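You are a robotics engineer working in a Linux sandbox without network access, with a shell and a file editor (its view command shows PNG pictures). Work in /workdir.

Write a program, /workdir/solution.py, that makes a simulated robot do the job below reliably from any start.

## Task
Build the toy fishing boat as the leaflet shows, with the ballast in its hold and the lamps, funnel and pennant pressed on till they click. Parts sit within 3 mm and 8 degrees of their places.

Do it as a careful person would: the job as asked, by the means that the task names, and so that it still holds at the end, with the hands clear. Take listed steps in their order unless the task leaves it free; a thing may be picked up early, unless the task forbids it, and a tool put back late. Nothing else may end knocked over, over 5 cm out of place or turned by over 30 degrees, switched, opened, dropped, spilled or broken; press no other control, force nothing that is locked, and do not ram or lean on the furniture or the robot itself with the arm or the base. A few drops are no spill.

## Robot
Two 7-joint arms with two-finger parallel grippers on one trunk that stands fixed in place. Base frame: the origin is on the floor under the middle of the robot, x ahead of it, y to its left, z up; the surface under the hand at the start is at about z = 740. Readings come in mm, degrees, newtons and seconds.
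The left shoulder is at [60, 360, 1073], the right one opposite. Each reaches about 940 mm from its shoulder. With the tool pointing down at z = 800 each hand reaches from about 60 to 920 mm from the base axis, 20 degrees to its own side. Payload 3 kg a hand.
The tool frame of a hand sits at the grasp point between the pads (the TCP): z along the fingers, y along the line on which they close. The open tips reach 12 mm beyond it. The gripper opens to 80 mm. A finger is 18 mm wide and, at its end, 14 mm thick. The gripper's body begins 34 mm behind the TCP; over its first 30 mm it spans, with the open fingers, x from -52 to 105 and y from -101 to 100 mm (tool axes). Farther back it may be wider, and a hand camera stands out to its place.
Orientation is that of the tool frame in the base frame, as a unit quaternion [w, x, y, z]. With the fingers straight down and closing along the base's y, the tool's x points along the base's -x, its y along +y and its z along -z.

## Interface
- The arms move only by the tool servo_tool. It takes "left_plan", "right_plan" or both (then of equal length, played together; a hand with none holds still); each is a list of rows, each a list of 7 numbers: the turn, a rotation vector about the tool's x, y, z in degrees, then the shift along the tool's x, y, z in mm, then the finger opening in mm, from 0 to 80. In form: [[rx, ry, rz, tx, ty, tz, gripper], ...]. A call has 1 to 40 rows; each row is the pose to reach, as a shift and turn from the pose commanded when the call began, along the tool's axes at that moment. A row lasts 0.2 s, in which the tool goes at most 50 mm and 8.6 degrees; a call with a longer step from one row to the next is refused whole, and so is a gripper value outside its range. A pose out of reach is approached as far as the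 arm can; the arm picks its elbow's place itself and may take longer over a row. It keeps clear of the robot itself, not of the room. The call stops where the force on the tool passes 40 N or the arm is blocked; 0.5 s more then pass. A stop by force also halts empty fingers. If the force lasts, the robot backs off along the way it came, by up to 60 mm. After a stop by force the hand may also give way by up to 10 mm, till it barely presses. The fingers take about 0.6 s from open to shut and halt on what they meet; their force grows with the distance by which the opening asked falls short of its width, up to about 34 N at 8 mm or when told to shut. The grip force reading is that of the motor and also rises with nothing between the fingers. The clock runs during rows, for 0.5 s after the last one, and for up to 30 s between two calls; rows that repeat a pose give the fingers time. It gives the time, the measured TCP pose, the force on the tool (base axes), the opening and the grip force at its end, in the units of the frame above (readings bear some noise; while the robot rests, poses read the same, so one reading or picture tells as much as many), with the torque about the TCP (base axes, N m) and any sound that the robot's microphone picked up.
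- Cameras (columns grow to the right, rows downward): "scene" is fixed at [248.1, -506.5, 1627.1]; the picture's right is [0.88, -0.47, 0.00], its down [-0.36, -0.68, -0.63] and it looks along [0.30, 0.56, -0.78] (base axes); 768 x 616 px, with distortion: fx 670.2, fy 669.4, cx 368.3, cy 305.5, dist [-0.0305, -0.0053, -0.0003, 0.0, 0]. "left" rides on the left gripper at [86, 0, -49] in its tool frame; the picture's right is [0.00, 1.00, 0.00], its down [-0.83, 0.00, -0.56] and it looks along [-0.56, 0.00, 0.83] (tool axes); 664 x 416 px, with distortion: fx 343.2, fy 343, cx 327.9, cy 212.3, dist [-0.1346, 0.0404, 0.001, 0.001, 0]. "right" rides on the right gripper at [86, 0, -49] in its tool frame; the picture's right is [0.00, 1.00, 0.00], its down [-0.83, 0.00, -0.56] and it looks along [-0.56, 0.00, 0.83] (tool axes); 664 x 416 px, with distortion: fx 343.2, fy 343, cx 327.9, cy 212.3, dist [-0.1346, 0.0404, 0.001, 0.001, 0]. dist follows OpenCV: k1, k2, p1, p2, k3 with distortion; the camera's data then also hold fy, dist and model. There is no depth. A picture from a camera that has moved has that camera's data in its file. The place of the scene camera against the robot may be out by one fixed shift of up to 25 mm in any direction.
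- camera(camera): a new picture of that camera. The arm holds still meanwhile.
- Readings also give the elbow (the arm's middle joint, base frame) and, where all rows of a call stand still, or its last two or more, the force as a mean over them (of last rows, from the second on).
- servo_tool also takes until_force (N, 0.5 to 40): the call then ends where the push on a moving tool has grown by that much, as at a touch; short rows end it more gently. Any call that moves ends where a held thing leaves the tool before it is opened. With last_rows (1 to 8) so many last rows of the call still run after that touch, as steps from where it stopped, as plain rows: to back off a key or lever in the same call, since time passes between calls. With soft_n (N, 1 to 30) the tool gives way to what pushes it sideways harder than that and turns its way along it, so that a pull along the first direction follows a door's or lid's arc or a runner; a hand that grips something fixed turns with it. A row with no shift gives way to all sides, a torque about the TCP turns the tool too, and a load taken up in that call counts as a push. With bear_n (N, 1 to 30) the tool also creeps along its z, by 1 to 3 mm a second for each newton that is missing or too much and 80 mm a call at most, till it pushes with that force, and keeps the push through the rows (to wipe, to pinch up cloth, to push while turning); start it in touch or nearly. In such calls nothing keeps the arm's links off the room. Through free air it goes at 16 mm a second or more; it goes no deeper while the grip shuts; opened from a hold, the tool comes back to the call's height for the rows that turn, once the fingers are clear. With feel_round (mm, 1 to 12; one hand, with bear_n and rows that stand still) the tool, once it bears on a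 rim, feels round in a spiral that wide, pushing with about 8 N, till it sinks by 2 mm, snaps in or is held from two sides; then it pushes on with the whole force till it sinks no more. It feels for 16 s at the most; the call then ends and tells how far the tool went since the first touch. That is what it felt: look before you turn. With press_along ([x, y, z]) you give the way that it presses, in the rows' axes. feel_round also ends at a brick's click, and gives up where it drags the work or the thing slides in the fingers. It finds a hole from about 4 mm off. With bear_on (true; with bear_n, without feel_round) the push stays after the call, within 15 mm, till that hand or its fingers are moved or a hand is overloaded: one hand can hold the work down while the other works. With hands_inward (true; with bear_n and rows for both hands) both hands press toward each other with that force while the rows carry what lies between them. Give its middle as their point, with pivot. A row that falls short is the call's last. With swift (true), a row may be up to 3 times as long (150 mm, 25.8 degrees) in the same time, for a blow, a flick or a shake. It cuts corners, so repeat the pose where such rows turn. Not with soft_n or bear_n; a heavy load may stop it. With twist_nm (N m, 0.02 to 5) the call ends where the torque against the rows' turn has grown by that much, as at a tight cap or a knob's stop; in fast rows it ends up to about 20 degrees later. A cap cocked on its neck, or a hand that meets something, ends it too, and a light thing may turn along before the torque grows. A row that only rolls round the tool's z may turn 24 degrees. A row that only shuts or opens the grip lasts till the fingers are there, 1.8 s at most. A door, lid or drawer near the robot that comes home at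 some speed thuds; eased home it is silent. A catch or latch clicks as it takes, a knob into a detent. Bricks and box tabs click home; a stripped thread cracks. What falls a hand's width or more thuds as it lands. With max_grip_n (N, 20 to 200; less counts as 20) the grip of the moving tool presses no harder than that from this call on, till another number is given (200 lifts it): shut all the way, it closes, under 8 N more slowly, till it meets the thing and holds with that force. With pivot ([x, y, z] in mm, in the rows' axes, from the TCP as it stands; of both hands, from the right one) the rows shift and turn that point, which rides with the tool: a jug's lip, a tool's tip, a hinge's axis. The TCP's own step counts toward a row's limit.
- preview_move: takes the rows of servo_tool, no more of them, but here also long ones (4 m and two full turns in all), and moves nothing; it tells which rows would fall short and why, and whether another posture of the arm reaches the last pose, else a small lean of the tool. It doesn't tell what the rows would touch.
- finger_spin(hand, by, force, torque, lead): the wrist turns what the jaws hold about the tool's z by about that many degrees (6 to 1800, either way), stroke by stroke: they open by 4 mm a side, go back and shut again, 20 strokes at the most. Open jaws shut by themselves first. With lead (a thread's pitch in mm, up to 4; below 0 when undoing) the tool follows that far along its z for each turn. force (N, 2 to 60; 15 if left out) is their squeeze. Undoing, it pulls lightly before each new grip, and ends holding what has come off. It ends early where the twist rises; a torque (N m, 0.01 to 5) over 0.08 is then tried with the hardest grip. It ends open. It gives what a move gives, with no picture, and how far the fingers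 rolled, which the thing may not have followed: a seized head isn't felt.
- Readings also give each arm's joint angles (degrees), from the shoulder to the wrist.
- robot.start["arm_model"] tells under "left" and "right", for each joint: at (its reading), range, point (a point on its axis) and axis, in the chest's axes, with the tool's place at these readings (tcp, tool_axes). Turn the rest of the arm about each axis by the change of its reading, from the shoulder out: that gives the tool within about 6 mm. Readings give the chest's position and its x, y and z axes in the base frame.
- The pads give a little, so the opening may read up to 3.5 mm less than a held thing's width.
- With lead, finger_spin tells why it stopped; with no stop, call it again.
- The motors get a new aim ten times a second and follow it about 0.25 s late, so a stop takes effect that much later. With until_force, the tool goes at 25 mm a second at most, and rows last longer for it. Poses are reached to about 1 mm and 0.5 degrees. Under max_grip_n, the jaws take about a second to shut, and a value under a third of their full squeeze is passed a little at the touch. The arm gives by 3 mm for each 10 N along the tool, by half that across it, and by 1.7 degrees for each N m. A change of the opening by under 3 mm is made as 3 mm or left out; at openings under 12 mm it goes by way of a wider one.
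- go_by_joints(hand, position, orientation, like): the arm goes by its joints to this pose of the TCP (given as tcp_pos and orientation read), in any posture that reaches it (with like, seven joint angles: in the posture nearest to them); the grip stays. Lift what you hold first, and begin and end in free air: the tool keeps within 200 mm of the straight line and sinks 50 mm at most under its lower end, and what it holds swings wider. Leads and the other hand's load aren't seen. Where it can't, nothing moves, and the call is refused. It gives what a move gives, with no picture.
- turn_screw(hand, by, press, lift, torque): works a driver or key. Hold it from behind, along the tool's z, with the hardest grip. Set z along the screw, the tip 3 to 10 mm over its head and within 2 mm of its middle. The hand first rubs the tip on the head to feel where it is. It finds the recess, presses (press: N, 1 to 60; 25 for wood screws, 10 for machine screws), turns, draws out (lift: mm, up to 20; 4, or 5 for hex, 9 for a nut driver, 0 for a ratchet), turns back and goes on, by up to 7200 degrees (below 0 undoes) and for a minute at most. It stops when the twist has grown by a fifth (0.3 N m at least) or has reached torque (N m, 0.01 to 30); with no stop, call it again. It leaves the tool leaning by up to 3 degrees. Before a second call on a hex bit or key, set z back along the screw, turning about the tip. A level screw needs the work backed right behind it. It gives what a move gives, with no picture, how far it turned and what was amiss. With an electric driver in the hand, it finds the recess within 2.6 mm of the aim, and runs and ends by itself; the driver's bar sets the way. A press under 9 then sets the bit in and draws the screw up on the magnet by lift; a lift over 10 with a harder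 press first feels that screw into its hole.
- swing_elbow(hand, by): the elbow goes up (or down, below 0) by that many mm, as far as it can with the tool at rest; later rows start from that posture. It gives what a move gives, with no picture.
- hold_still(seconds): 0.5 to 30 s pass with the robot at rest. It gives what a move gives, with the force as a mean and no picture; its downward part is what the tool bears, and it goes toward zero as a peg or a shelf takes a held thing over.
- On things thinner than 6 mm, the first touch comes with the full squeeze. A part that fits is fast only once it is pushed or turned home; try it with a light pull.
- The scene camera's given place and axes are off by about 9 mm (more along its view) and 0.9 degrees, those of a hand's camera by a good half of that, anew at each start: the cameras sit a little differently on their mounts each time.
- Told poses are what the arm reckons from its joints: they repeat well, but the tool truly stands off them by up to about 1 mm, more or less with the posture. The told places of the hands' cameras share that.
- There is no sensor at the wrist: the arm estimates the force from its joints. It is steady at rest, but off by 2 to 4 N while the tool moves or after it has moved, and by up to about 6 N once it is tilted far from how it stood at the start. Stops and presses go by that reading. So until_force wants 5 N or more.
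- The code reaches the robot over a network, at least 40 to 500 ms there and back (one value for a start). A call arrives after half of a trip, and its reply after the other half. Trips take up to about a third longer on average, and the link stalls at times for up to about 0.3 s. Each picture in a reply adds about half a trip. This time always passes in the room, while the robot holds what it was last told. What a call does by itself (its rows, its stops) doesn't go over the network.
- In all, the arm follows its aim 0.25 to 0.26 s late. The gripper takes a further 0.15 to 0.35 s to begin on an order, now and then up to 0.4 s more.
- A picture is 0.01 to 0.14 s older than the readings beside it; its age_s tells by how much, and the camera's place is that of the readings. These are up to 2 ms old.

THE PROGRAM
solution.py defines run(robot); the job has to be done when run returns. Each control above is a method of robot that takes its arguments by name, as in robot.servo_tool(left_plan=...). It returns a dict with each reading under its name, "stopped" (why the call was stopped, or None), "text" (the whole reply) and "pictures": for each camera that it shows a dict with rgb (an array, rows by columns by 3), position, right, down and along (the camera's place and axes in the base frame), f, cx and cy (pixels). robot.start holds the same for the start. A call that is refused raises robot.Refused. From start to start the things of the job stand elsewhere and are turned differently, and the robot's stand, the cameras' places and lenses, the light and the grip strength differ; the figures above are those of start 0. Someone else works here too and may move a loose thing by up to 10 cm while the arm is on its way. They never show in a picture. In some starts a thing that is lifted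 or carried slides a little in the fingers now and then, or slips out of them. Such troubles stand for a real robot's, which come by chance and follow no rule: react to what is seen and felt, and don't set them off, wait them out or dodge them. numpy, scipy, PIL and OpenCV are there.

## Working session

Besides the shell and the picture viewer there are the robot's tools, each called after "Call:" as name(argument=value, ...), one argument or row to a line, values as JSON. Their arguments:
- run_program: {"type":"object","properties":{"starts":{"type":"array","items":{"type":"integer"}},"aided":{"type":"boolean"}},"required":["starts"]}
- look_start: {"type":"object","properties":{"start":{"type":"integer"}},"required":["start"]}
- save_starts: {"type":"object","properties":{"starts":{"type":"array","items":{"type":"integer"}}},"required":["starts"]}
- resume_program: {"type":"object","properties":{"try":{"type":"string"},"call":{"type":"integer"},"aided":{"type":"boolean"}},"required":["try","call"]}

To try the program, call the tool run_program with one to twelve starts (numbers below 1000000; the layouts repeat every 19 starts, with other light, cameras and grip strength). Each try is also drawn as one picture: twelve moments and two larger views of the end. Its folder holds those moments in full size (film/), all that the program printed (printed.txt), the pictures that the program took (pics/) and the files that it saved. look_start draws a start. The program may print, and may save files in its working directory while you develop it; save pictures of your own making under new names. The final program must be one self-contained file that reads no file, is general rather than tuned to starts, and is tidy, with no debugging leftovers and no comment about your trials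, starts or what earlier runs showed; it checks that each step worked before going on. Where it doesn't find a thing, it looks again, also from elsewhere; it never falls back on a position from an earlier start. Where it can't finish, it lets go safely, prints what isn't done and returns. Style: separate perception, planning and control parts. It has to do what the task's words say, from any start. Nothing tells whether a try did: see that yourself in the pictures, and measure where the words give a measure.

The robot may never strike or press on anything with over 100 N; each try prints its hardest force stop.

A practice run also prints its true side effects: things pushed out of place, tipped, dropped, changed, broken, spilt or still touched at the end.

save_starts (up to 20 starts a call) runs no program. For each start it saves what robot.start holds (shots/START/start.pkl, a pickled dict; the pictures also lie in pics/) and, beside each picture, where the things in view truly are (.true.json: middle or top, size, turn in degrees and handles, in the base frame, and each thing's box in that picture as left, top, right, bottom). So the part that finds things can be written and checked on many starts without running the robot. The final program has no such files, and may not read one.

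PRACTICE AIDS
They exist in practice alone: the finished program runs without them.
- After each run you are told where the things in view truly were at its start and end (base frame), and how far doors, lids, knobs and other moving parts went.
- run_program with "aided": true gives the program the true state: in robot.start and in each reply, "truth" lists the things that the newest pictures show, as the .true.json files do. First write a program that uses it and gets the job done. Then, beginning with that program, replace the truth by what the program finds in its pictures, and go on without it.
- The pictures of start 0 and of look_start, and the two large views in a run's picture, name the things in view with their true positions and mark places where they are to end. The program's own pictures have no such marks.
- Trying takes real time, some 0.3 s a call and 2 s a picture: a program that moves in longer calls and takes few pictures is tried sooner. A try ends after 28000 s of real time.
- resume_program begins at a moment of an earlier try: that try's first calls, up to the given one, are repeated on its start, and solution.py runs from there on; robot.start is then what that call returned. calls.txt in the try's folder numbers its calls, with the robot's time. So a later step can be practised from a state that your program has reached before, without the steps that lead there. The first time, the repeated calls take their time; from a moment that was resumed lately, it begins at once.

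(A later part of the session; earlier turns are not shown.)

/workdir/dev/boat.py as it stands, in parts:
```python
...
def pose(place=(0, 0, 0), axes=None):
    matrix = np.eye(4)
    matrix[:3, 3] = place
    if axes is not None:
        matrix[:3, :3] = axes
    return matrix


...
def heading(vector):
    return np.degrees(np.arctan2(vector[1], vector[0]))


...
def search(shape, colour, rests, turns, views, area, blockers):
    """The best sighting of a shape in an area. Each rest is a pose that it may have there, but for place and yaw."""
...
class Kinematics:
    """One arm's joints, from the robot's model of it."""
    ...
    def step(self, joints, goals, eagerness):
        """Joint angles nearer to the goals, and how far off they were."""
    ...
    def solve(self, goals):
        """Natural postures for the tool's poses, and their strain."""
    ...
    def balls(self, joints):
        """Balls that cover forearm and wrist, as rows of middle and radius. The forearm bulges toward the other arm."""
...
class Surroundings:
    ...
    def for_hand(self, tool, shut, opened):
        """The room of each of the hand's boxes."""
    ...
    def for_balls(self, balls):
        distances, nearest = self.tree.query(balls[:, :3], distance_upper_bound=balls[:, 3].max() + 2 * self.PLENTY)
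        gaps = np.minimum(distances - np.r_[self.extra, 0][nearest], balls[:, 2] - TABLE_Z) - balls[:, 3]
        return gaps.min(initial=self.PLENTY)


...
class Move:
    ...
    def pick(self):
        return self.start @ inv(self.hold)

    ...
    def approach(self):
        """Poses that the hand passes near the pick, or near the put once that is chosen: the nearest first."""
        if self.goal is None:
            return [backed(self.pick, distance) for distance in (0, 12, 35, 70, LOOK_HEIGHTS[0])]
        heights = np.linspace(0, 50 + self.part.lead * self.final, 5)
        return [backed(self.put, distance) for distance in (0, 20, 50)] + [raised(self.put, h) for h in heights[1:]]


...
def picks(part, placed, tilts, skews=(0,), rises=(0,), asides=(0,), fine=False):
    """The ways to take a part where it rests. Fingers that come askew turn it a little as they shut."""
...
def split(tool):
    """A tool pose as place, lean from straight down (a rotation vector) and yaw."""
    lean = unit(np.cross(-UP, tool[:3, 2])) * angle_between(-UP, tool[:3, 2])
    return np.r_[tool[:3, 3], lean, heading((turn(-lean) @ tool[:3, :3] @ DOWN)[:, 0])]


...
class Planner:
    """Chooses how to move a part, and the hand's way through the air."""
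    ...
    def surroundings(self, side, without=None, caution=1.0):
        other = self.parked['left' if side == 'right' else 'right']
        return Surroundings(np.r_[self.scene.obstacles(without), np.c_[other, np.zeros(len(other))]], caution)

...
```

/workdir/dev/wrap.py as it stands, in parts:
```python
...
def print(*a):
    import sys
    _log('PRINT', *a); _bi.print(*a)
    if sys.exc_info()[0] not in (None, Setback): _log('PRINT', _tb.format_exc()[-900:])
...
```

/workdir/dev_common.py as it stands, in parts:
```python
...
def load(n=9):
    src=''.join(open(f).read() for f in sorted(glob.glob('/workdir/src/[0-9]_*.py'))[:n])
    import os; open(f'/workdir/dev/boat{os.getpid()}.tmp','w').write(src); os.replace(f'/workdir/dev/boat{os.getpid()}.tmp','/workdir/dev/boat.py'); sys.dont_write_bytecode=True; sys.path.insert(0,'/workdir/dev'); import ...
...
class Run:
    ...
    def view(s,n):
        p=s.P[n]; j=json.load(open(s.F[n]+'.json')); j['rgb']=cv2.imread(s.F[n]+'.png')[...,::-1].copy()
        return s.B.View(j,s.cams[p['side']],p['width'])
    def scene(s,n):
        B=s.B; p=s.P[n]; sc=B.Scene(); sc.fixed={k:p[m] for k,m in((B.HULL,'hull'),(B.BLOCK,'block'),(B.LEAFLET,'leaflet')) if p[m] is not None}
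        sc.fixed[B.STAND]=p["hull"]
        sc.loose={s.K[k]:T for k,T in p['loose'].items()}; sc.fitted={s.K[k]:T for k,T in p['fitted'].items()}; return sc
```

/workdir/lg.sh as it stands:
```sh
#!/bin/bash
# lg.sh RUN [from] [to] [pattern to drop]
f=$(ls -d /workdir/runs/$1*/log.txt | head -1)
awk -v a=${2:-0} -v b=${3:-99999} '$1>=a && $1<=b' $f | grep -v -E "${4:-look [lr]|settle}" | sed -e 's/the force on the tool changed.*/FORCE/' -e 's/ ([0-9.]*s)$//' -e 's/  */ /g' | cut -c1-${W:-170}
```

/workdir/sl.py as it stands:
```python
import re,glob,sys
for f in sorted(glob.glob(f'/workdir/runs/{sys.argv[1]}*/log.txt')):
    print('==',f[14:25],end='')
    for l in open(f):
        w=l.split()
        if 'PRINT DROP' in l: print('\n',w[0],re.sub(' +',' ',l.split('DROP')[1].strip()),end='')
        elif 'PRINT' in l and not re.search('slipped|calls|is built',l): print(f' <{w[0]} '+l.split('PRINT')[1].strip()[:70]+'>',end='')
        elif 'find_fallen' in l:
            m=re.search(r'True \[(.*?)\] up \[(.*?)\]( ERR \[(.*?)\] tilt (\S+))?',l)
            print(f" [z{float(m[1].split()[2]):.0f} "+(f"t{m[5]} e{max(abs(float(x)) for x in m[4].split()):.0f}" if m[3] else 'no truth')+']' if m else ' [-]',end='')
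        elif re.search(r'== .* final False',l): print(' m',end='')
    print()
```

Call:
run_program(
  starts=[35,36,38,39,40,41,42,43],
  aided=true,
)

```text
start 35: the program ran to its end; ended at 1423 s after 509 calls; force stops 0; side effects: none; picture: runs/037_start35/film.png
truly, at the start (base frame, mm): ballast weight middle [875.0, -270.0, 750.0], turned 71.0 degrees; hatch cover middle [465.0, -95.0, 751.0], turned -46.0 degrees; deck house middle [683.0, 387.0, 752.0], turned 105.0 degrees; wheelhouse middle [593.0, 360.0, 753.0], turned -157.0 degrees; wheelhouse roof middle [770.0, 331.0, 744.0], turned -114.0 degrees; net drum middle [783.0, 436.0, 755.0], turned 173.0 degrees; toy lifebuoy middle [492.0, 67.0, 745.0], turned -44.0 degrees; mast middle [697.0, -261.0, 809.0], turned -96.0 degrees; lookout tub middle [775.0, -178.0, 747.0], turned 24.0 degrees; roof lamp middle [808.0, -107.0, 747.0], turned -96.0 degrees; port lamp middle [790.0, 87.0, 747.0], turned -151.0 degrees; starboard lamp middle [841.0, 25.0, 747.0], turned -143.0 degrees; ship funnel middle [787.0, 228.0, 752.0], turned 110.0 degrees; pennant middle [603.0, -188.0, 745.0], turned 154.0 degrees; mast block middle [697.0, -261.0, 754.0], turned -96.0 degrees; toy hull middle [660.0, 50.0, 809.0], turned -90.0 degrees
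truly, at the end (base frame, mm): hatch cover middle [661.0, -17.0, 802.0], turned 90.0 degrees; deck house middle [661.0, 67.0, 809.0], turned -90.0 degrees; wheelhouse middle [661.0, 45.0, 834.0], turned -179.0 degrees; wheelhouse roof middle [661.0, 45.0, 851.0], turned -179.0 degrees; net drum middle [661.0, 151.0, 814.0], turned 90.0 degrees; toy lifebuoy middle [660.0, 201.0, 802.0], turned 89.0 degrees; mast middle [660.0, -74.0, 830.0], turned 177.0 degrees; lookout tub middle [660.0, -74.0, 871.0], turned 22.0 degrees; roof lamp middle [661.0, 44.0, 867.0], turned 109.0 degrees; port lamp middle [703.0, 44.0, 807.0], turned -122.0 degrees; starboard lamp middle [619.0, 44.0, 807.0], turned -104.0 degrees; ship funnel middle [660.0, 92.0, 840.0], turned -101.0 degrees; pennant middle [660.0, -87.0, 898.0], turned -89.0 degrees
ballast: it has slipped out of the fingers
wheelhouse: it has slipped out of the fingers
The boat is built.
calls 509 pictures 119 clock 1423.1 real 947

start 36: the program ran to its end; ended at 1321 s after 543 calls; force stops 0; side effects: none; picture: runs/037_start36/film.png
truly, at the start (base frame, mm): ballast weight middle [660.0, -421.0, 750.0], turned 49.0 degrees; hatch cover middle [614.0, -232.0, 751.0], turned -83.0 degrees; deck house middle [793.0, 69.0, 752.0], turned -77.0 degrees; wheelhouse middle [404.0, 175.0, 753.0], turned 179.0 degrees; wheelhouse roof middle [741.0, 299.0, 744.0], turned -58.0 degrees; net drum middle [526.0, 347.0, 755.0], turned -28.0 degrees; toy lifebuoy middle [460.0, 99.0, 745.0], turned 84.0 degrees; mast middle [811.0, -113.0, 809.0], turned -61.0 degrees; lookout tub middle [912.0, -131.0, 747.0], turned -89.0 degrees; roof lamp middle [497.0, 21.0, 747.0], turned -161.0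 degrees; port lamp middle [805.0, 251.0, 747.0], turned 56.0 degrees; starboard lamp middle [711.0, -328.0, 747.0], turned -73.0 degrees; ship funnel middle [641.0, 292.0, 752.0], turned -25.0 degrees; pennant middle [450.0, -169.0, 745.0], turned -128.0 degrees; toy hull middle [660.0, 50.0, 809.0], turned -90.0 degrees; mast block middle [811.0, -113.0, 754.0], turned -61.0 degrees
truly, at the end (base frame, mm): hatch cover middle [659.0, -17.0, 802.0], turned 90.0 degrees; deck house middle [660.0, 68.0, 809.0], turned -90.0 degrees; wheelhouse middle [660.0, 45.0, 834.0], turned 180.0 degrees; wheelhouse roof middle [660.0, 45.0, 851.0], turned 0.0 degrees; net drum middle [659.0, 150.0, 814.0], turned 90.0 degrees; toy lifebuoy middle [659.0, 200.0, 802.0], turned 4.0 degrees; mast middle [659.0, -74.0, 830.0], turned -56.0 degrees; lookout tub middle [659.0, -74.0, 871.0], turned 139.0 degrees; roof lamp middle [660.0, 44.0, 867.0], turned 177.0 degrees; port lamp middle [702.0, 44.0, 807.0], turned 124.0 degrees; starboard lamp middle [618.0, 44.0, 807.0], turned 165.0 degrees; ship funnel middle [660.0, 92.0, 840.0], turned -103.0 degrees; pennant middle [659.0, -87.0, 898.0], turned -91.0 degrees
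ballast: it is not where it was
mast: it does not go onto its seat
lookout tub: there is no way to take it
lookout tub: there is no way to take it
The boat is built.
calls 543 pictures 136 clock 1320.5 real 1017

start 38: the program ran to its end; ended at 1065 s after 423 calls; force stops 0; side effects: none; picture: runs/037_start38/film.png
truly, at the start (base frame, mm): ballast weight middle [717.0, -320.0, 750.0], turned 56.0 degrees; hatch cover middle [543.0, -148.0, 751.0], turned 68.0 degrees; deck house middle [468.0, 300.0, 752.0], turned 79.0 degrees; wheelhouse middle [679.0, 400.0, 753.0], turned 76.0 degrees; wheelhouse roof middle [468.0, 108.0, 744.0], turned -25.0 degrees; net drum middle [700.0, 325.0, 755.0], turned 121.0 degrees; toy lifebuoy middle [784.0, 209.0, 745.0], turned 125.0 degrees; mast middle [660.0, -197.0, 809.0], turned -61.0 degrees; lookout tub middle [453.0, -150.0, 747.0], turned -123.0 degrees; roof lamp middle [381.0, 26.0, 747.0], turned 42.0 degrees; port lamp middle [576.0, -337.0, 747.0], turned 30.0 degrees; starboard lamp middle [738.0, -98.0, 747.0], turned 138.0 degrees; ship funnel middle [805.0, 288.0, 752.0], turned 45.0 degrees; pennant middle [577.0, -271.0, 745.0], turned 110.0 degrees; mast block middle [660.0, -197.0, 754.0], turned -61.0 degrees; toy hull middle [610.0, 100.0, 809.0], turned -90.0 degrees
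truly, at the end (base frame, mm): hatch cover middle [611.0, 34.0, 802.0], turned 90.0 degrees; deck house middle [610.0, 118.0, 809.0], turned -89.0 degrees; wheelhouse middle [611.0, 95.0, 834.0], turned -89.0 degrees; wheelhouse roof middle [610.0, 95.0, 851.0], turned 90.0 degrees; net drum middle [609.0, 201.0, 814.0], turned -90.0 degrees; toy lifebuoy middle [611.0, 251.0, 802.0], turned 2.0 degrees; mast middle [611.0, -23.0, 830.0], turned -151.0 degrees; lookout tub middle [611.0, -23.0, 871.0], turned 147.0 degrees; roof lamp middle [610.0, 95.0, 867.0], turned -16.0 degrees; port lamp middle [652.0, 95.0, 807.0], turned -45.0 degrees; starboard lamp middle [568.0, 95.0, 807.0], turned -157.0 degrees; ship funnel middle [610.0, 143.0, 840.0], turned -78.0 degrees; pennant middle [611.0, -36.0, 898.0], turned -90.0 degrees
starboard lamp: it is not where it was
The boat is built.
calls 423 pictures 104 clock 1064.8 real 788

start 39: the program ran to its end; ended at 1106 s after 419 calls; force stops 0; side effects: none; picture: runs/037_start39/film.png
truly, at the start (base frame, mm): ballast weight middle [471.0, -13.0, 750.0], turned -3.0 degrees; hatch cover middle [754.0, -342.0, 751.0], turned 153.0 degrees; deck house middle [611.0, 259.0, 752.0], turned -98.0 degrees; wheelhouse middle [716.0, 251.0, 753.0], turned -174.0 degrees; wheelhouse roof middle [596.0, 359.0, 744.0], turned 66.0 degrees; net drum middle [784.0, 359.0, 755.0], turned -13.0 degrees; toy lifebuoy middle [735.0, 159.0, 745.0], turned -56.0 degrees; mast middle [769.0, -254.0, 809.0], turned -103.0 degrees; lookout tub middle [527.0, -303.0, 747.0], turned -161.0 degrees; roof lamp middle [648.0, -253.0, 747.0], turned -32.0 degrees; port lamp middle [731.0, -79.0,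 747.0], turned -104.0 degrees; starboard lamp middle [455.0, 158.0, 747.0], turned -179.0 degrees; ship funnel middle [707.0, 19.0, 752.0], turned 114.0 degrees; pennant middle [628.0, -428.0, 745.0], turned 168.0 degrees; mast block middle [769.0, -254.0, 754.0], turned -103.0 degrees; toy hull middle [610.0, 0.0, 809.0], turned -90.0 degrees
truly, at the end (base frame, mm): hatch cover middle [610.0, -64.0, 802.0], turned -90.0 degrees; deck house middle [610.0, 20.0, 809.0], turned -90.0 degrees; wheelhouse middle [610.0, -3.0, 834.0], turned -179.0 degrees; wheelhouse roof middle [610.0, -3.0, 851.0], turned 1.0 degrees; net drum middle [611.0, 103.0, 814.0], turned -90.0 degrees; toy lifebuoy middle [610.0, 154.0, 802.0], turned 2.0 degrees; mast middle [610.0, -120.0, 830.0], turned 168.0 degrees; lookout tub middle [610.0, -120.0, 871.0], turned 111.0 degrees; roof lamp middle [610.0, -3.0, 867.0], turned 164.0 degrees; port lamp middle [652.0, -3.0, 807.0], turned -157.0 degrees; starboard lamp middle [568.0, -3.0, 807.0], turned 30.0 degrees; ship funnel middle [610.0, 45.0, 840.0], turned -79.0 degrees; pennant middle [610.0, -134.0, 898.0], turned -90.0 degrees
The boat is built.
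calls 419 pictures 100 clock 1105.5 real 851

start 40: the program ran to its end; ended at 982 s after 405 calls; force stops 0; side effects: none; picture: runs/037_start40/film.png
truly, at the start (base frame, mm): ballast weight middle [543.0, -239.0, 750.0], turned -86.0 degrees; hatch cover middle [461.0, 56.0, 751.0], turned 71.0 degrees; deck house middle [371.0, 227.0, 752.0], turned -130.0 degrees; wheelhouse middle [615.0, 332.0, 753.0], turned -64.0 degrees; wheelhouse roof middle [694.0, 420.0, 744.0], turned -89.0 degrees; net drum middle [718.0, 221.0, 755.0], turned -64.0 degrees; toy lifebuoy middle [798.0, 337.0, 745.0], turned -75.0 degrees; mast middle [723.0, -178.0, 809.0], turned -103.0 degrees; lookout tub middle [761.0, -269.0, 747.0], turned -169.0 degrees; roof lamp middle [679.0, -249.0, 747.0], turned -138.0 degrees; port lamp middle [464.0, 150.0, 747.0], turned 50.0 degrees; starboard lamp middle [429.0, -15.0, 747.0], turned 126.0 degrees; ship funnel middle [784.0, 25.0, 752.0], turned 11.0 degrees; pennant middle [450.0, -194.0, 745.0], turned 27.0 degrees; mast block middle [723.0, -178.0, 754.0], turned -103.0 degrees; toy hull middle [610.0, 50.0, 809.0], turned -90.0 degrees
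truly, at the end (base frame, mm): hatch cover middle [609.0, -13.0, 802.0], turned -90.0 degrees; deck house middle [609.0, 71.0, 809.0], turned -90.0 degrees; wheelhouse middle [609.0, 48.0, 834.0], turned -90.0 degrees; wheelhouse roof middle [609.0, 48.0, 851.0], turned -90.0 degrees; net drum middle [609.0, 154.0, 814.0], turned 90.0 degrees; toy lifebuoy middle [610.0, 204.0, 802.0], turned -89.0 degrees; mast middle [608.0, -71.0, 830.0], turned 165.0 degrees; lookout tub middle [608.0, -70.0, 871.0], turned 100.0 degrees; roof lamp middle [609.0, 48.0, 867.0], turned 76.0 degrees; port lamp middle [651.0, 48.0, 807.0], turned -46.0 degrees; starboard lamp middle [567.0, 48.0, 807.0], turned 93.0 degrees; ship funnel middle [609.0, 96.0, 840.0], turned -87.0 degrees; pennant middle [608.0, -84.0, 898.0], turned -91.0 degrees
The boat is built.
calls 405 pictures 101 clock 981.6 real 777

start 41: the program ran to its end; ended at 1261 s after 470 calls; force stops 0; side effects: none; picture: runs/037_start41/film.png
truly, at the start (base frame, mm): ballast weight middle [526.0, -332.0, 750.0], turned 26.0 degrees; hatch cover middle [702.0, -429.0, 751.0], turned -89.0 degrees; deck house middle [655.0, 260.0, 752.0], turned -139.0 degrees; wheelhouse middle [529.0, 259.0, 753.0], turned -167.0 degrees; wheelhouse roof middle [730.0, 12.0, 744.0], turned -173.0 degrees; net drum middle [743.0, 88.0, 755.0], turned 98.0 degrees; toy lifebuoy middle [453.0, 165.0, 745.0], turned 3.0 degrees; mast middle [730.0, -277.0, 809.0], turned -56.0 degrees; lookout tub middle [512.0, -429.0, 747.0], turned 93.0 degrees; roof lamp middle [445.0, -180.0, 747.0], turned -73.0 degrees; port lamp middle [647.0, -368.0, 747.0], turned 64.0 degrees; starboard lamp middle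 [887.0, -265.0, 747.0], turned 49.0 degrees; ship funnel middle [493.0, -42.0, 752.0], turned -43.0 degrees; pennant middle [403.0, -53.0, 745.0], turned -32.0 degrees; mast block middle [730.0, -277.0, 754.0], turned -56.0 degrees; toy hull middle [610.0, -50.0, 809.0], turned -90.0 degrees
truly, at the end (base frame, mm): hatch cover middle [608.0, -113.0, 802.0], turned 89.0 degrees; deck house middle [609.0, -29.0, 809.0], turned -91.0 degrees; wheelhouse middle [609.0, -52.0, 834.0], turned 179.0 degrees; wheelhouse roof middle [609.0, -52.0, 851.0], turned 0.0 degrees; net drum middle [610.0, 54.0, 814.0], turned 90.0 degrees; toy lifebuoy middle [610.0, 105.0, 802.0], turned 92.0 degrees; mast middle [608.0, -170.0, 830.0], turned -134.0 degrees; lookout tub middle [608.0, -170.0, 871.0], turned 48.0 degrees; roof lamp middle [609.0, -52.0, 867.0], turned -93.0 degrees; port lamp middle [651.0, -52.0, 807.0], turned -79.0 degrees; starboard lamp middle [567.0, -52.0, 807.0], turned 162.0 degrees; ship funnel middle [609.0, -4.0, 840.0], turned -79.0 degrees; pennant middle [608.0, -183.0, 898.0], turned -90.0 degrees
port lamp: it does not click
The boat is built.
calls 470 pictures 111 clock 1260.4 real 900

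start 42: the program ran to its end; ended at 1042 s after 427 calls; force stops 0; side effects: none; picture: runs/037_start42/film.png
truly, at the start (base frame, mm): ballast weight middle [703.0, -331.0, 750.0], turned 37.0 degrees; hatch cover middle [566.0, -233.0, 751.0], turned 116.0 degrees; deck house middle [431.0, 294.0, 752.0], turned 41.0 degrees; wheelhouse middle [470.0, 108.0, 753.0], turned 35.0 degrees; wheelhouse roof middle [605.0, 392.0, 744.0], turned -55.0 degrees; net drum middle [751.0, 254.0, 755.0], turned -59.0 degrees; toy lifebuoy middle [800.0, 331.0, 745.0], turned -84.0 degrees; mast middle [779.0, -206.0, 809.0], turned -94.0 degrees; lookout tub middle [797.0, 62.0, 747.0], turned 46.0 degrees; roof lamp middle [350.0, -206.0, 747.0], turned -57.0 degrees; port lamp middle [722.0, 9.0, 747.0], turned 162.0 degrees; starboard lamp middle [771.0, -265.0, 747.0], turned 15.0 degrees; ship funnel middle [464.0, 16.0, 752.0], turned 168.0 degrees; pennant middle [475.0, -116.0, 745.0], turned -138.0 degrees; toy hull middle [610.0, 50.0, 809.0], turned -90.0 degrees; mast block middle [779.0, -206.0, 754.0], turned -94.0 degrees
truly, at the end (base frame, mm): hatch cover middle [609.0, -17.0, 802.0], turned -90.0 degrees; deck house middle [610.0, 67.0, 809.0], turned -90.0 degrees; wheelhouse middle [610.0, 44.0, 834.0], turned 90.0 degrees; wheelhouse roof middle [610.0, 44.0, 851.0], turned -90.0 degrees; net drum middle [610.0, 150.0, 814.0], turned 90.0 degrees; toy lifebuoy middle [610.0, 200.0, 802.0], turned -89.0 degrees; mast middle [610.0, -74.0, 830.0], turned -169.0 degrees; lookout tub middle [610.0, -74.0, 871.0], turned -44.0 degrees; roof lamp middle [610.0, 44.0, 867.0], turned -88.0 degrees; port lamp middle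 [652.0, 44.0, 807.0], turned -91.0 degrees; starboard lamp middle [568.0, 44.0, 807.0], turned 127.0 degrees; ship funnel middle [610.0, 92.0, 840.0], turned -130.0 degrees; pennant middle [610.0, -88.0, 898.0], turned -90.0 degrees
The boat is built.
calls 427 pictures 103 clock 1042.2 real 784

start 43: the program ran to its end; ended at 1150 s after 423 calls; force stops 0; side effects: none; picture: runs/037_start43/film.png
truly, at the start (base frame, mm): ballast weight middle [710.0, -219.0, 750.0], turned -40.0 degrees; hatch cover middle [480.0, -234.0, 751.0], turned -172.0 degrees; deck house middle [526.0, 397.0, 752.0], turned 168.0 degrees; wheelhouse middle [416.0, 207.0, 753.0], turned 66.0 degrees; wheelhouse roof middle [725.0, 442.0, 744.0], turned 115.0 degrees; net drum middle [642.0, 496.0, 755.0], turned -146.0 degrees; toy lifebuoy middle [804.0, 176.0, 745.0], turned 16.0 degrees; mast middle [813.0, -105.0, 809.0], turned -118.0 degrees; lookout tub middle [639.0, -164.0, 747.0], turned 153.0 degrees; roof lamp middle [539.0, -123.0, 747.0], turned -104.0 degrees; port lamp middle [772.0, -4.0, 747.0], turned -71.0 degrees; starboard lamp middle [538.0, 260.0, 747.0], turned -34.0 degrees; ship funnel middle [694.0, -56.0, 752.0], turned 171.0 degrees; pennant middle [496.0, 145.0, 745.0], turned -102.0 degrees; toy hull middle [660.0, 150.0, 809.0], turned -90.0 degrees; mast block middle [813.0, -105.0, 754.0], turned -118.0 degrees
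truly, at the end (base frame, mm): hatch cover middle [660.0, 83.0, 802.0], turned 90.0 degrees; deck house middle [660.0, 167.0, 809.0], turned -90.0 degrees; wheelhouse middle [660.0, 144.0, 834.0], turned 0.0 degrees; wheelhouse roof middle [660.0, 144.0, 851.0], turned 90.0 degrees; net drum middle [660.0, 251.0, 814.0], turned 90.0 degrees; toy lifebuoy middle [661.0, 300.0, 802.0], turned -91.0 degrees; mast middle [660.0, 26.0, 830.0], turned 148.0 degrees; lookout tub middle [660.0, 26.0, 871.0], turned 61.0 degrees; roof lamp middle [660.0, 144.0, 867.0], turned 47.0 degrees; port lamp middle [702.0, 144.0, 807.0], turned -166.0 degrees; starboard lamp middle [618.0, 144.0, 807.0], turned -120.0 degrees; ship funnel middle [660.0, 192.0, 840.0], turned -110.0 degrees; pennant middle [660.0, 12.0, 898.0], turned -90.0 degrees
starboard lamp: it is not where it was
The boat is built.
calls 423 pictures 104 clock 1149.6 real 835
```

```bash
cd /workdir; python3 sl.py 037; grep -h -E "leant|hardest" runs/037*/log.txt | head; grep -n -E "mast|lookout tub" runs/037_start36/log.txt | grep -v -E "opening|track_mast" | cut -c1-175 | sed -n 3,50p
```

```text
== 037_start35 [z740 t0/0 e1] m m m m m m m m [z740 t0/0 e1] m m m m
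== 037_start36 <41 ballast: it is not where it was> [z740 t0/0 e1] m m m m m m m m <416 mast: it does not go onto its seat> [z746 t90/90 e1] <441 lookout tub: there is no way to take it> [z740 t0/0 e2] <449 lookout tub: there is no way to take it> [z740 t0/0 e2] m m
== 037_start38 m <55 starboard lamp: it is not where it was> [z747 t90/90 e2] m m m m m m m
== 037_start39 m m m m m m m
== 037_start40 m m m m m m m
== 037_start41 m m m m <154 port lamp: it does not click> [z740 t0/0 e1] m m m m m
== 037_start42 m m m m m m m
== 037_start43 m <57 starboard lamp: it is not where it was> [z747 t90/90 e1] m m m m m m m
712: 354  872.7 next_move == mast right cost 0.0 w12 [ 811.1 -113.   841. ] y87 t-0 > [660.2 -74.8 861.9] y0 t-0 final True (1.1s)
724: 361  891.7 recognise mast True [ 810.9  -112.84  747.14] ERR [-0.04 -0.84 -0.87] tilt 0/1 yaw -61.0/-3 (0.1s)
728: 363  893.4 recognise mast True [ 811.21 -111.95  746.9 ] ERR [ 0.09 -0.34 -1.11] tilt 0/1 yaw -61.0/-3 (0.1s)
735: 368  905.0 find_in_hand mast e0.79 GERR [ 2.12 -0.87 -1.5 ] tilt 2/0 yaw -148.0/-90 change [ 1.57 -0.46 -0.11] [ 0.22  1.09 -0.  ] ERR [ 1.71 -1.1  -1.41] tilt 2/1 yaw -1
739: 370  907.0 find_in_hand mast e0.86 GERR [ 2.06 -0.96 -0.57] tilt 0/1 yaw -148.0/-90 change [-0.34 -0.57  0.01] [0.24 0.26 0.01] ERR [ 2.68 -1.28 -0.57] tilt 0/1 yaw -148.
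742: 371  910.3 insert mast False [ 1.09 -0.43 26.74] (2.0s)
745: 373  911.6 find_in_hand mast e0.83 GERR [ 2.55 -1.21 -1.38] tilt 1/1 yaw -148.0/-90 change [-2.37 -0.73  0.01] [ 0.32 -0.76  0.02] ERR [ 4.1  -1.61 -1.38] tilt 1/1 yaw -1
748: 374  915.0 insert mast False [-1.12 -0.02 26.65] (2.2s)
751: 376  916.2 find_in_hand mast e0.80 GERR [ 2.57 -0.94 -1.24] tilt 3/1 yaw -148.0/-90 change [-2.04 -0.81  0.02] [ 0.4  -0.52  0.02] ERR [ 4.05 -1.32 -1.29] tilt 3/1 yaw -1
754: 377  919.6 insert mast False [-0.04  0.21 26.67] (2.4s)
757: 379  920.9 find_in_hand mast e0.81 GERR [ 1.88 -1.53 -1.3 ] tilt 3/1 yaw -147.0/-90 change [-1.09 -0.85  0.04] [0.43 0.07 0.01] ERR [ 3.04 -1.92 -1.35] tilt 3/1 yaw -147.
760: 380  924.3 insert mast False [ 0.74 -0.08 26.67] (2.4s)
763: 382  925.5 find_in_hand mast e0.81 GERR [ 2.16 -0.58 -0.85] tilt 3/0 yaw -147.0/-90 change [-2.08 -0.96  0.01] [ 0.5  -0.45  0.02] ERR [ 3.76 -1.   -0.86] tilt 3/0 yaw -1
766: 383  929.0 insert mast False [ 0.91  0.37 26.34] (2.6s)
769: 385  930.2 find_in_hand mast e0.84 GERR [ 2.56 -1.14 -1.75] tilt 3/0 yaw -148.0/-90 change [-2.19 -0.87  0.01] [ 0.45 -0.45  0.01] ERR [ 4.27 -1.54 -1.76] tilt 3/0 yaw -1
772: 386  933.5 insert mast False [-0.63 -0.1  26.39] (2.1s)
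775: 388  934.7 find_in_hand mast e0.79 GERR [ 2.77 -0.7  -0.71] tilt 4/1 yaw -147.0/-90 change [ 0.26 -0.77 -0.06] [ 0.4   0.69 -0.01] ERR [ 3.23 -1.05 -0.66] tilt 4/1 yaw -1
778: 389  938.1 insert mast False [-1.42 -0.66 26.74] (1.9s)
781: 391  939.4 find_in_hand mast e0.83 GERR [ 2.5  -1.34 -0.96] tilt 4/1 yaw -147.0/-90 change [-0.26 -0.89  0.03] [0.46 0.75 0.02] ERR [ 3.55 -1.74 -1.  ] tilt 4/0 yaw -147.
784: 392  943.0 insert mast False [ 2.06  0.24 26.45] (2.2s)
787: 394  944.2 find_in_hand mast e0.82 GERR [ 3.92 -1.49 -1.18] tilt 4/1 yaw -147.0/-90 change [ 1.18 -0.99 -0.04] [ 0.53  1.49 -0.  ] ERR [ 4.33 -1.92 -1.16] tilt 4/1 yaw -1
790: 395  947.7 insert mast False [-1.26  1.11 26.61] (2.3s)
793: 397  949.0 find_in_hand mast e0.81 GERR [ 4.16 -1.07 -1.11] tilt 4/2 yaw -147.0/-90 change [ 1.27 -0.89 -0.05] [ 0.48  1.62 -0.  ] ERR [ 4.62 -1.45 -1.09] tilt 4/0 yaw -1
796: 398  952.4 insert mast False [ 0.59 -0.72 26.78] (2.2s)
799: 400  953.7 find_in_hand mast e0.84 GERR [ 3.75 -1.36 -0.92] tilt 4/2 yaw -147.0/-90 change [ 0.59 -1.    0.01] [0.53 1.44 0.01] ERR [ 4.7  -1.8  -0.93] tilt 4/0 yaw -147.
802: 401  957.1 insert mast False [-0.43 -0.77 26.73] (2.2s)
805: 403  958.3 find_in_hand mast e0.81 GERR [ 4.49 -1.13 -1.49] tilt 4/2 yaw -147.0/-90 change [ 1.32 -1.08 -0.06] [ 0.59  1.69 -0.01] ERR [ 4.96 -1.59 -1.45] tilt 4/0 yaw -1
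808: 404  961.9 insert mast False [ 0.97  0.59 26.73] (2.4s)
811: 406  963.2 find_in_hand mast e0.72 GERR [ 4.68 -1.47 -1.44] tilt 5/2 yaw -147.0/-90 change [ 1.72 -1.21 -0.05] [ 0.71  1.13 -0.01] ERR [ 4.16 -1.92 -1.43] tilt 5/1 yaw -1
814: 407  966.6 insert mast False [-2.76  0.7  26.59] (2.4s)
817: 409  967.8 find_in_hand mast e0.78 GERR [ 4.67 -1.46 -1.25] tilt 6/2 yaw -146.0/-90 change [ 2.98 -1.   -0.09] [ 0.57  1.93 -0.02] ERR [ 3.75 -1.86 -1.23] tilt 6/1 yaw -1
820: 410  971.9 insert mast False [ 2.19 -0.13 26.1 ] (2.5s)
829: 416  984.9 PRINT mast: it does not go onto its seat
839: 422  998.5 note_loose mast True e0.61 c0.76 [ 620.86 -304.06  745.94] up 0.0 (0.0s)
840: 422  998.5 find_fallen mast True [ 620.86 -304.06  745.94] up [1. 0. 0.] ERR [ 0.28 -1.22 -0.05] tilt 90/90 yaw -45.0/-144 (34.4s)
843: 422  998.5 next_move == mast right cost 6.3 w12 [ 687.1 -238.7  756.1] y-135 t-24 > [659.8 -85.4 862.1] y-90 t66 final True (3.8s)
850: 425 1036.2 recognise mast True [ 621.59 -303.69  745.89] ERR [ 0.85 -0.69 -0.07] tilt 90/90 yaw -45.0/-136 (0.5s)
854: 427 1038.3 recognise mast True [ 621.63 -303.55  745.56] ERR [ 0.91 -0.56 -0.23] tilt 90/90 yaw -45.0/-135 (0.4s)
863: 434 1061.7 find_in_hand mast e0.91 GERR [ 0.67 -1.81  0.6 ] tilt 0/0 yaw -56.0/-90 change [ 0.22 -0.26  0.51] [0.1  0.31 0.22] ERR [ 0.67 -1.57  0.59] tilt 0/0 yaw -56.0/
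867: 436 1063.6 find_in_hand mast e0.78 GERR [ 1.08 -1.26  0.79] tilt 0/0 yaw -56.0/-90 change [ 0.35 -0.63  0.78] [0.16 0.39 0.39] ERR [ 0.9  -0.83  0.79] tilt 0/0 yaw -56.0/
871: 438 1072.0 insert mast True [0.94 0.2  0.19] (5.7s)
876: 441 1075.7 confirm mast True [-0.36  1.01 -0.11  0.29  0.6   0.15] ERR [-0.08 -1.42 -0.11] tilt 0/0 yaw -56.0/-90 (0.7s)
877: 441 1075.7 next_move == lookout tub NONE (3.3s)
878: 441 1075.7 PRINT lookout tub: there is no way to take it
890: 449 1094.2 note_loose lookout tub True e0.84 c0.85 [ 911.97 -132.91  739.96] up 1.0 (0.0s)
891: 449 1094.2 find_fallen lookout tub True [ 911.97 -132.91  739.96] up [0. 0. 1.] ERR [-0.03 -1.91 -0.04] tilt 0/0 yaw -89.0/1 (0.2s)
892: 449 1094.2 next_move == lookout tub NONE (3.0s)
893: 449 1094.2 PRINT lookout tub: there is no way to take it
```

```bash
cd /workdir; n=$(grep "does not click" runs/037_start41/log.txt | awk '{print $1}'); W=170 ./lg.sh 037_start41 $((n-12)) $((n+6)) "route|opening|look"
```

```text
 142 405.9 servo r 3 [653.1, -55.8, 826.9] F [0.6, -0.9, 1.3] w 12.9 q [ 7 44 22 92 -7 53 58] el -296
 143 405.9 find_in_hand port lamp e0.94 GERR [ 0.34 -0.39 -0.11] tilt 0/0 yaw -78.0/-30 change [-1.44 0.04 -0.42] [-0.01 -7.57 0.02] ERR [ 0.52 -0.45 -0.09] tilt 0/8 yaw 
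 143 405.9 track_boat True [610.23 -50.47 796.69] -89.97 
 144 410.1 servo r 19 7.0 [652.6, -56.9, 823.4] F [0.2, -0.5, 0.5] w 12.9 q [ 4 48 24 88 -2 59 55] el -305 stopped in row 12 (right hand): FORCE
 145 416.2 servo r 2 feel [654.5, -56.4, 815.6] F [-0.7, -1.2, 4.8] w 12.9 q [ 5 49 23 87 -2 59 54] el -303 the right tool went since the first touch: [1.7, 0.4, -7.5] st
 145 416.2 insert port lamp True [ 1.84 -0.13 2.08]
 146 418.9 servo r 22 18 [654.7, -56.2, 815.5] F [-1.5, -1.9, 5.6] w 12.9 q [ 5 49 23 87 -2 59 54] el -303 stopped in row 10 (right hand): FORCE
 147 422.4 servo r 22 25 [654.8, -56.2, 815.5] F [0.5, -1.1, 5.4] w 12.9 q [ 5 49 23 87 -2 59 54] el -302 stopped in row 14 (right hand): FORCE
 148 426.4 servo r 22 32 [654.8, -56.1, 815.1] F [-3.5, -2.0, 7.7] w 12.9 q [ 5 49 23 87 -2 59 54] el -301 stopped in row 16 (right hand): FORCE
 149 428.2 servo r 5 [656.1, -56.4, 828.9] F [0.5, -1.3, 1.3] w 12.9 q [ 5 48 23 87 -2 60 54] el -303
 150 429.5 swing r 0 [656.1, -56.5, 828.8] F [0.5, -0.6, 1.2] w 12.9 q [12 46 15 87 6 60 50] el -283 right hand out of reach, approached as far as the arm can: row 1
 151 434.0 servo r 18 [414.7, -328.7, 776.9] F [1.9, -2.4, 1.9] w 12.9 q [ -6 17 10 149 -12 34 1] el -362
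 152 437.1 servo r 14 5 [415.9, -328.9, 757.6] F [0.7, -0.6, 2.3] w 12.9 q [ -5 20 9 148 -13 32 2] el -364 stopped in row 11 (right hand): FORCE
 153 438.7 servo r 2 [415.6, -330.0, 757.7] F [0.6, -1.0, 1.9] w 27.9 q [ -5 20 9 148 -13 32 2] el -363
 154 440.9 servo r 7 [432.5, -325.4, 809.8] F [0.7, -0.8, 0.9] w 27.9 q [ -6 12 12 147 -9 40 -1] el -359
 154 440.9 PRINT port lamp: it does not click
 155 444.0 servo r 11 [419.2, -328.7, 984.9] F [0.9, -0.9, 1.9] w 79.5 q [ -7 -11 11 141 4 74 2] el -347
 157 448.6 servo r 16 [381.1, -235.2, 964.4] F [0.4, 0.8, 1.5] w 79.5 q [ -6 -30 30 163 21 46 76] el -309
 159 450.3 swing r 0 [381.1, -235.3, 964.3] F [0.0, 1.3, 1.3] w 79.5 q [ 1 -29 22 163 15 45 80] el -330 right hand out of reach, approached as far as the arm can: row 1
 160 455.7 servo r 23 [381.6, -422.4, 964.3] F [0.1, 1.5, 2.2] w 79.5 q [ 10 -33 -24 165 -18 46 -68] el -411
```

```bash
cd /workdir; W=170 ./lg.sh 037_start36 449 480 "route|opening|look |settle|servo|swing" | head -24; grep -h "== lookout" runs/031_start17/log.txt; python3 - <<'E'
import re,glob,collections
c=collections.Counter(); 
for f in sorted(glob.glob('/workdir/runs/03[0137]*/log.txt')+glob.glob('/workdir/runs/036*/log.txt')):
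    n=0
    for l in open(f):
        if 'insert mast' in l:
            n+=1
            if 'True' in l: break
        m=re.search(r'find_in_hand (.*?) e(\S+) .*change \[(.*?)\] \[(.*?)\] ERR.*tilt (\d+)/(\d+)',l)
        if m and m[1]!='mast' and abs(float(m[4].split()[1]))>2.5: print(f[14:25],l.split()[0],m[1],m[2],m[4].split()[1],'true/est',m[5],m[6])
    c[n]+=1
print(sorted(c.items()))
E
```

```text
 449 1094.2 note_loose lookout tub True e0.84 c0.85 [ 911.97 -132.91 739.96] up 1.0
 449 1094.2 find_fallen lookout tub True [ 911.97 -132.91 739.96] up [0. 0. 1.] ERR [-0.03 -1.91 -0.04] tilt 0/0 yaw -89.0/1
 449 1094.2 next_move == lookout tub NONE
 449 1094.2 PRINT lookout tub: there is no way to take it
 456 1108.6 note_loose lookout tub True e0.83 c0.86 [ 911.74 -132.79 739.95] up 1.0
 456 1108.6 find_fallen lookout tub True [ 911.74 -132.79 739.95] up [ 0. -0. 1.] ERR [-0.27 -1.79 -0.05] tilt 0/0 yaw -89.0/1
 456 1108.6 next_move == lookout tub right cost 13.8 w24 [ 911.7 -132.8 759.5] y24 t-32 > [ 625. -301.4 759.5] y114 t-32 final False
 458 1114.5 recognise lookout tub True [ 911.07 -133.06 739.97] ERR [-0.93 -2.06 -0.03] tilt 0/0 yaw -89.0/1
 460 1116.3 recognise lookout tub True [ 911.21 -133.03 739.81] ERR [-0.8 -2.03 -0.19] tilt 0/0 yaw -89.0/1
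 467 1134.7 next_move == lookout tub right cost 0.3 w24 [ 625.8 -301.4 753.5] y-179 t0 > [659.9 -75.4 877.4] y-0 t0 final True
 471 1147.0 go_by r 0 [420.1, -430.2, 1179.9] F [-0.1, -2.4, 1.5] w 35.6 q [ -7 -35 -3 136 -2 79 -9] el -350
 474 1156.0 recognise lookout tub True [ 625.94 -300.91 739.98] ERR [ 0.94 -0.91 -0.02] tilt 0/0 yaw 1.0/91
 476 1157.8 recognise lookout tub True [ 625.91 -300.91 739.8 ] ERR [ 0.91 -0.91 -0.2 ] tilt 0/0 yaw 1.0/91
 348  900.4 next_move == lookout tub right cost 9.0 w24 [ 909.6 -131.3  756.4] y-158 t32 > [ 625.  -297.4  756.5] y-68 t32 final False (5.8s)
 366  951.0 next_move == lookout tub right cost 11.4 w24 [ 909.8 -131.2  756.4] y23 t-32 > [ 625.  -297.4  756.6] y113 t-32 final False (6.8s)
 381  994.8 next_move == lookout tub right cost 0.3 w24 [ 625.7 -298.4  753.5] y-179 t-0 > [658.9 -71.4 878.2] y-0 t0 final True (1.2s)
030_start12 48 ballast 0.87 -2.99 true/est 0 3
030_start7/ 417 lookout tub 0.95 2.9 true/est 0 2
031_start16 247 deck house 0.91 -2.55 true/est 2 3
031_start16 249 deck house 0.94 -2.81 true/est 1 0
031_start22 230 deck house 0.98 -4.84 true/est 8 7
033_start24 99 starboard lamp 0.95 2.92 true/est 0 3
033_start24 147 port lamp 0.95 2.97 true/est 0 3
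033_start27 196 net drum 0.76 -4.38 true/est 5 4
033_start27 198 net drum 0.75 -4.39 true/est 0 0
036_start30 122 port lamp 0.94 4.02 true/est 0 4
036_start30 124 port lamp 0.90 4.29 true/est 4 0
036_start30 276 wheelhouse 0.73 2.72 true/est 0 3
036_start32 100 starboard lamp 0.96 3.09 true/est 0 4
036_start32 102 starboard lamp 0.95 3.36 true/est 4 0
037_start36 102 starboard lamp 0.91 -7.63 true/est 0 7
037_start40 146 hatch cover 0.71 3.06 true/est 2 2
037_start41 143 port lamp 0.94 -7.57 true/est 0 8
037_start42 90 starboard lamp 0.88 3.12 true/est 0 3
[(0, 2), (1, 34), (2, 1), (15, 1)]
```

```bash
cd /workdir; cat > t52.py <<'E'
from dev_common import *
B=load(); R=Run(B,sys.argv[1]); c=max(k for k in R.P if k<=int(sys.argv[2])); sc=R.scene(c); st=int(sys.argv[1].split('start')[1])%19
s0=pickle.load(open(f'shots/{st}/start.pkl','rb')); chest=B.pose(s0['chest position'],np.array(s0['chest axes']).T)
pl=B.Planner({s:B.Kinematics(s0['arm_model'][s],chest) for s in B.SIDES},sc); p=R.K[sys.argv[3]]
print('leaflet',sc.fixed[B.LEAFLET][:3,3],B.heading(sc.fixed[B.LEAFLET][:3,0]),'block',sc.fixed[B.BLOCK][:3,3],sc.loose[p][:3,3])
def yt(T): return f"{T[:3,3].round()} y{B.heading(-T[:3,0]):.0f} t{np.degrees(np.arcsin(T[2,0])):.0f}"
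room=pl.surroundings('right',p.shape,0.3); K=pl.kinematics['right']; out=[]
for m,t in B.picks(p,sc.loose[p],range(-56,60,8),(0,),(0,3,6),fine=False):
    if m.side!='right': continue
    q,s=K.solve(np.array([m.approach[i] for i in (0,2,-1)]))
    h=np.min([room.for_hand(a,24,27.6) for a in m.approach],0)
    if h.min()>-1: out.append((round(B.heading(-m.pick[:3,0])),t,round(m.pick[2,3]),s.round(1).tolist(),round(float(h.min()),1),int(h.argmin()),round(float(room.for_balls(K.balls(q))))))
for o in out:
    if o[2]<760 and max(o[3])<99: print(o)
print(len(out))
cv2.imwrite('v/a.png',R.view(max(k for k in R.P if k<=458)).rgb[...,::-1])
E
python3 t52.py 037_start36 441 "lookout tub"
```

```text
leaflet [886.47 132.56 740.  ] 0.25680938751186416 block [ 811.54 -113.25  739.72] [ 911.71 -131.95  739.9 ]
(-166, 32, 759, [5.8, 1.1, 3.1], -0.5, 7, 25)
95
```

View /workdir/v/a.png

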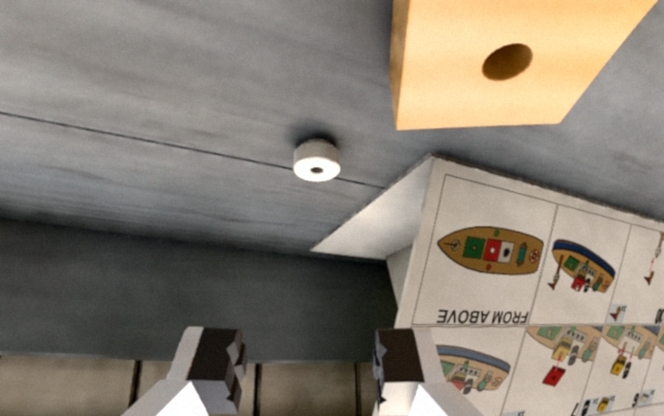

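```bash
cd /workdir; cat >> t52.py <<'E'
print('---')
for m,t in B.picks(p,sc.loose[p],range(-64,66,4),(0,),(0,3,6),fine=True):
    if m.side!='right': continue
    q,s=K.solve(np.array([m.approach[i] for i in (0,2,-1)]))
    h=np.min([room.for_hand(a,24,27.6) for a in m.approach],0)
    if h.min()>-1.5 and q[0,3]>19 and K.step(q,np.array([m.approach[i] for i in (0,2,-1)]),np.ones(7))[1].max()<1: print(round(B.heading(-m.pick[:3,0])),t,round(m.pick[2,3]),s.round(1).tolist(),round(float(h.min()),1),int(h.argmin()),q[0].round().astype(int)[[1,3,4,5,6]])
E
python3 t52.py 037_start36 441 "lookout tub" | sed -n '/---/,$p' | head -60; python3 -c "
import pickle;print(pickle.load(open('/workdir/shots/17/start.pkl','rb'))['arm_model']['right']['range'])"
```

```text
---
21 -36 759 [3.0, inf, inf] -0.7 9 [ 86  36   7  22 -13]
21 -32 756 [inf, 1.3, 3.6] 0.8 10 [ 91  26   3  31 -10]
21 -32 759 [5.7, 1.3, 3.5] 0.7 10 [ 90  27   3  31 -10]
29 -36 759 [3.5, 3.0, inf] -0.7 9 [ 88  33  11  25 -26]
29 -32 756 [inf, 0.7, 2.5] 0.9 0 [ 93  22   5  34 -21]
29 -32 759 [inf, 0.7, 2.4] 3.9 0 [ 92  24   5  34 -21]
36 -36 759 [6.0, 1.4, 3.2] -0.7 9 [ 91  27  11  31 -37]
-174 32 759 [inf, 0.7, 2.2] -1.3 4 [  90   26  -13   32 -164]
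-166 32 759 [5.8, 1.1, 3.1] -0.5 7 [  90   27  -12   31 -175]
-159 32 756 [inf, 1.1, 3.3] 0.9 0 [  92   25   -8   32 -188]
-159 32 759 [6.3, 1.1, 3.2] 3.9 0 [  91   27   -9   31 -187]
-159 36 756 [4.1, 3.9, inf] 0.9 0 [  89   34  -17   23 -184]
-159 36 759 [3.5, 3.8, inf] 3.9 0 [  87   35  -17   23 -184]
-151 32 756 [inf, 2.4, 4.1] 0.9 0 [  93   22   -6   34 -199]
-151 32 759 [inf, 2.4, 4.0] 3.9 0 [  92   24   -6   34 -199]
-151 36 756 [8.0, 4.5, inf] 0.9 0 [  91   29  -13   27 -199]
-151 36 759 [6.3, 4.5, inf] 3.9 0 [  89   33  -13   26 -198]
-144 36 756 [inf, inf, inf] 0.9 0 [  92   27   -6   30 -212]
-144 36 759 [inf, inf, inf] 3.9 0 [  92   27   -7   31 -212]
-144 40 756 [inf, inf, inf] 0.1 4 [  90   34  -10   23 -213]
-144 40 759 [inf, inf, inf] 3.1 4 [  89   36  -10   22 -213]
-136 40 756 [inf, inf, inf] 0.1 4 [ 93  27  -4  30 134]
-136 40 759 [inf, inf, inf] 3.1 4 [ 93  27  -5  30 134]
-136 44 759 [inf, 2.1, 1.5] 0.4 4 [ 89  30  43  29 116]
-129 44 759 [inf, 0.6, 0.0] 0.4 4 [ 89  30  31  33 111]
[[-164.0, 164.0], [-99.0, 99.0], [-164.0, 164.0], [6.0, 174.0], [-164.0, 164.0], [-33.0, 179.0], [-209.0, 119.0]]
```

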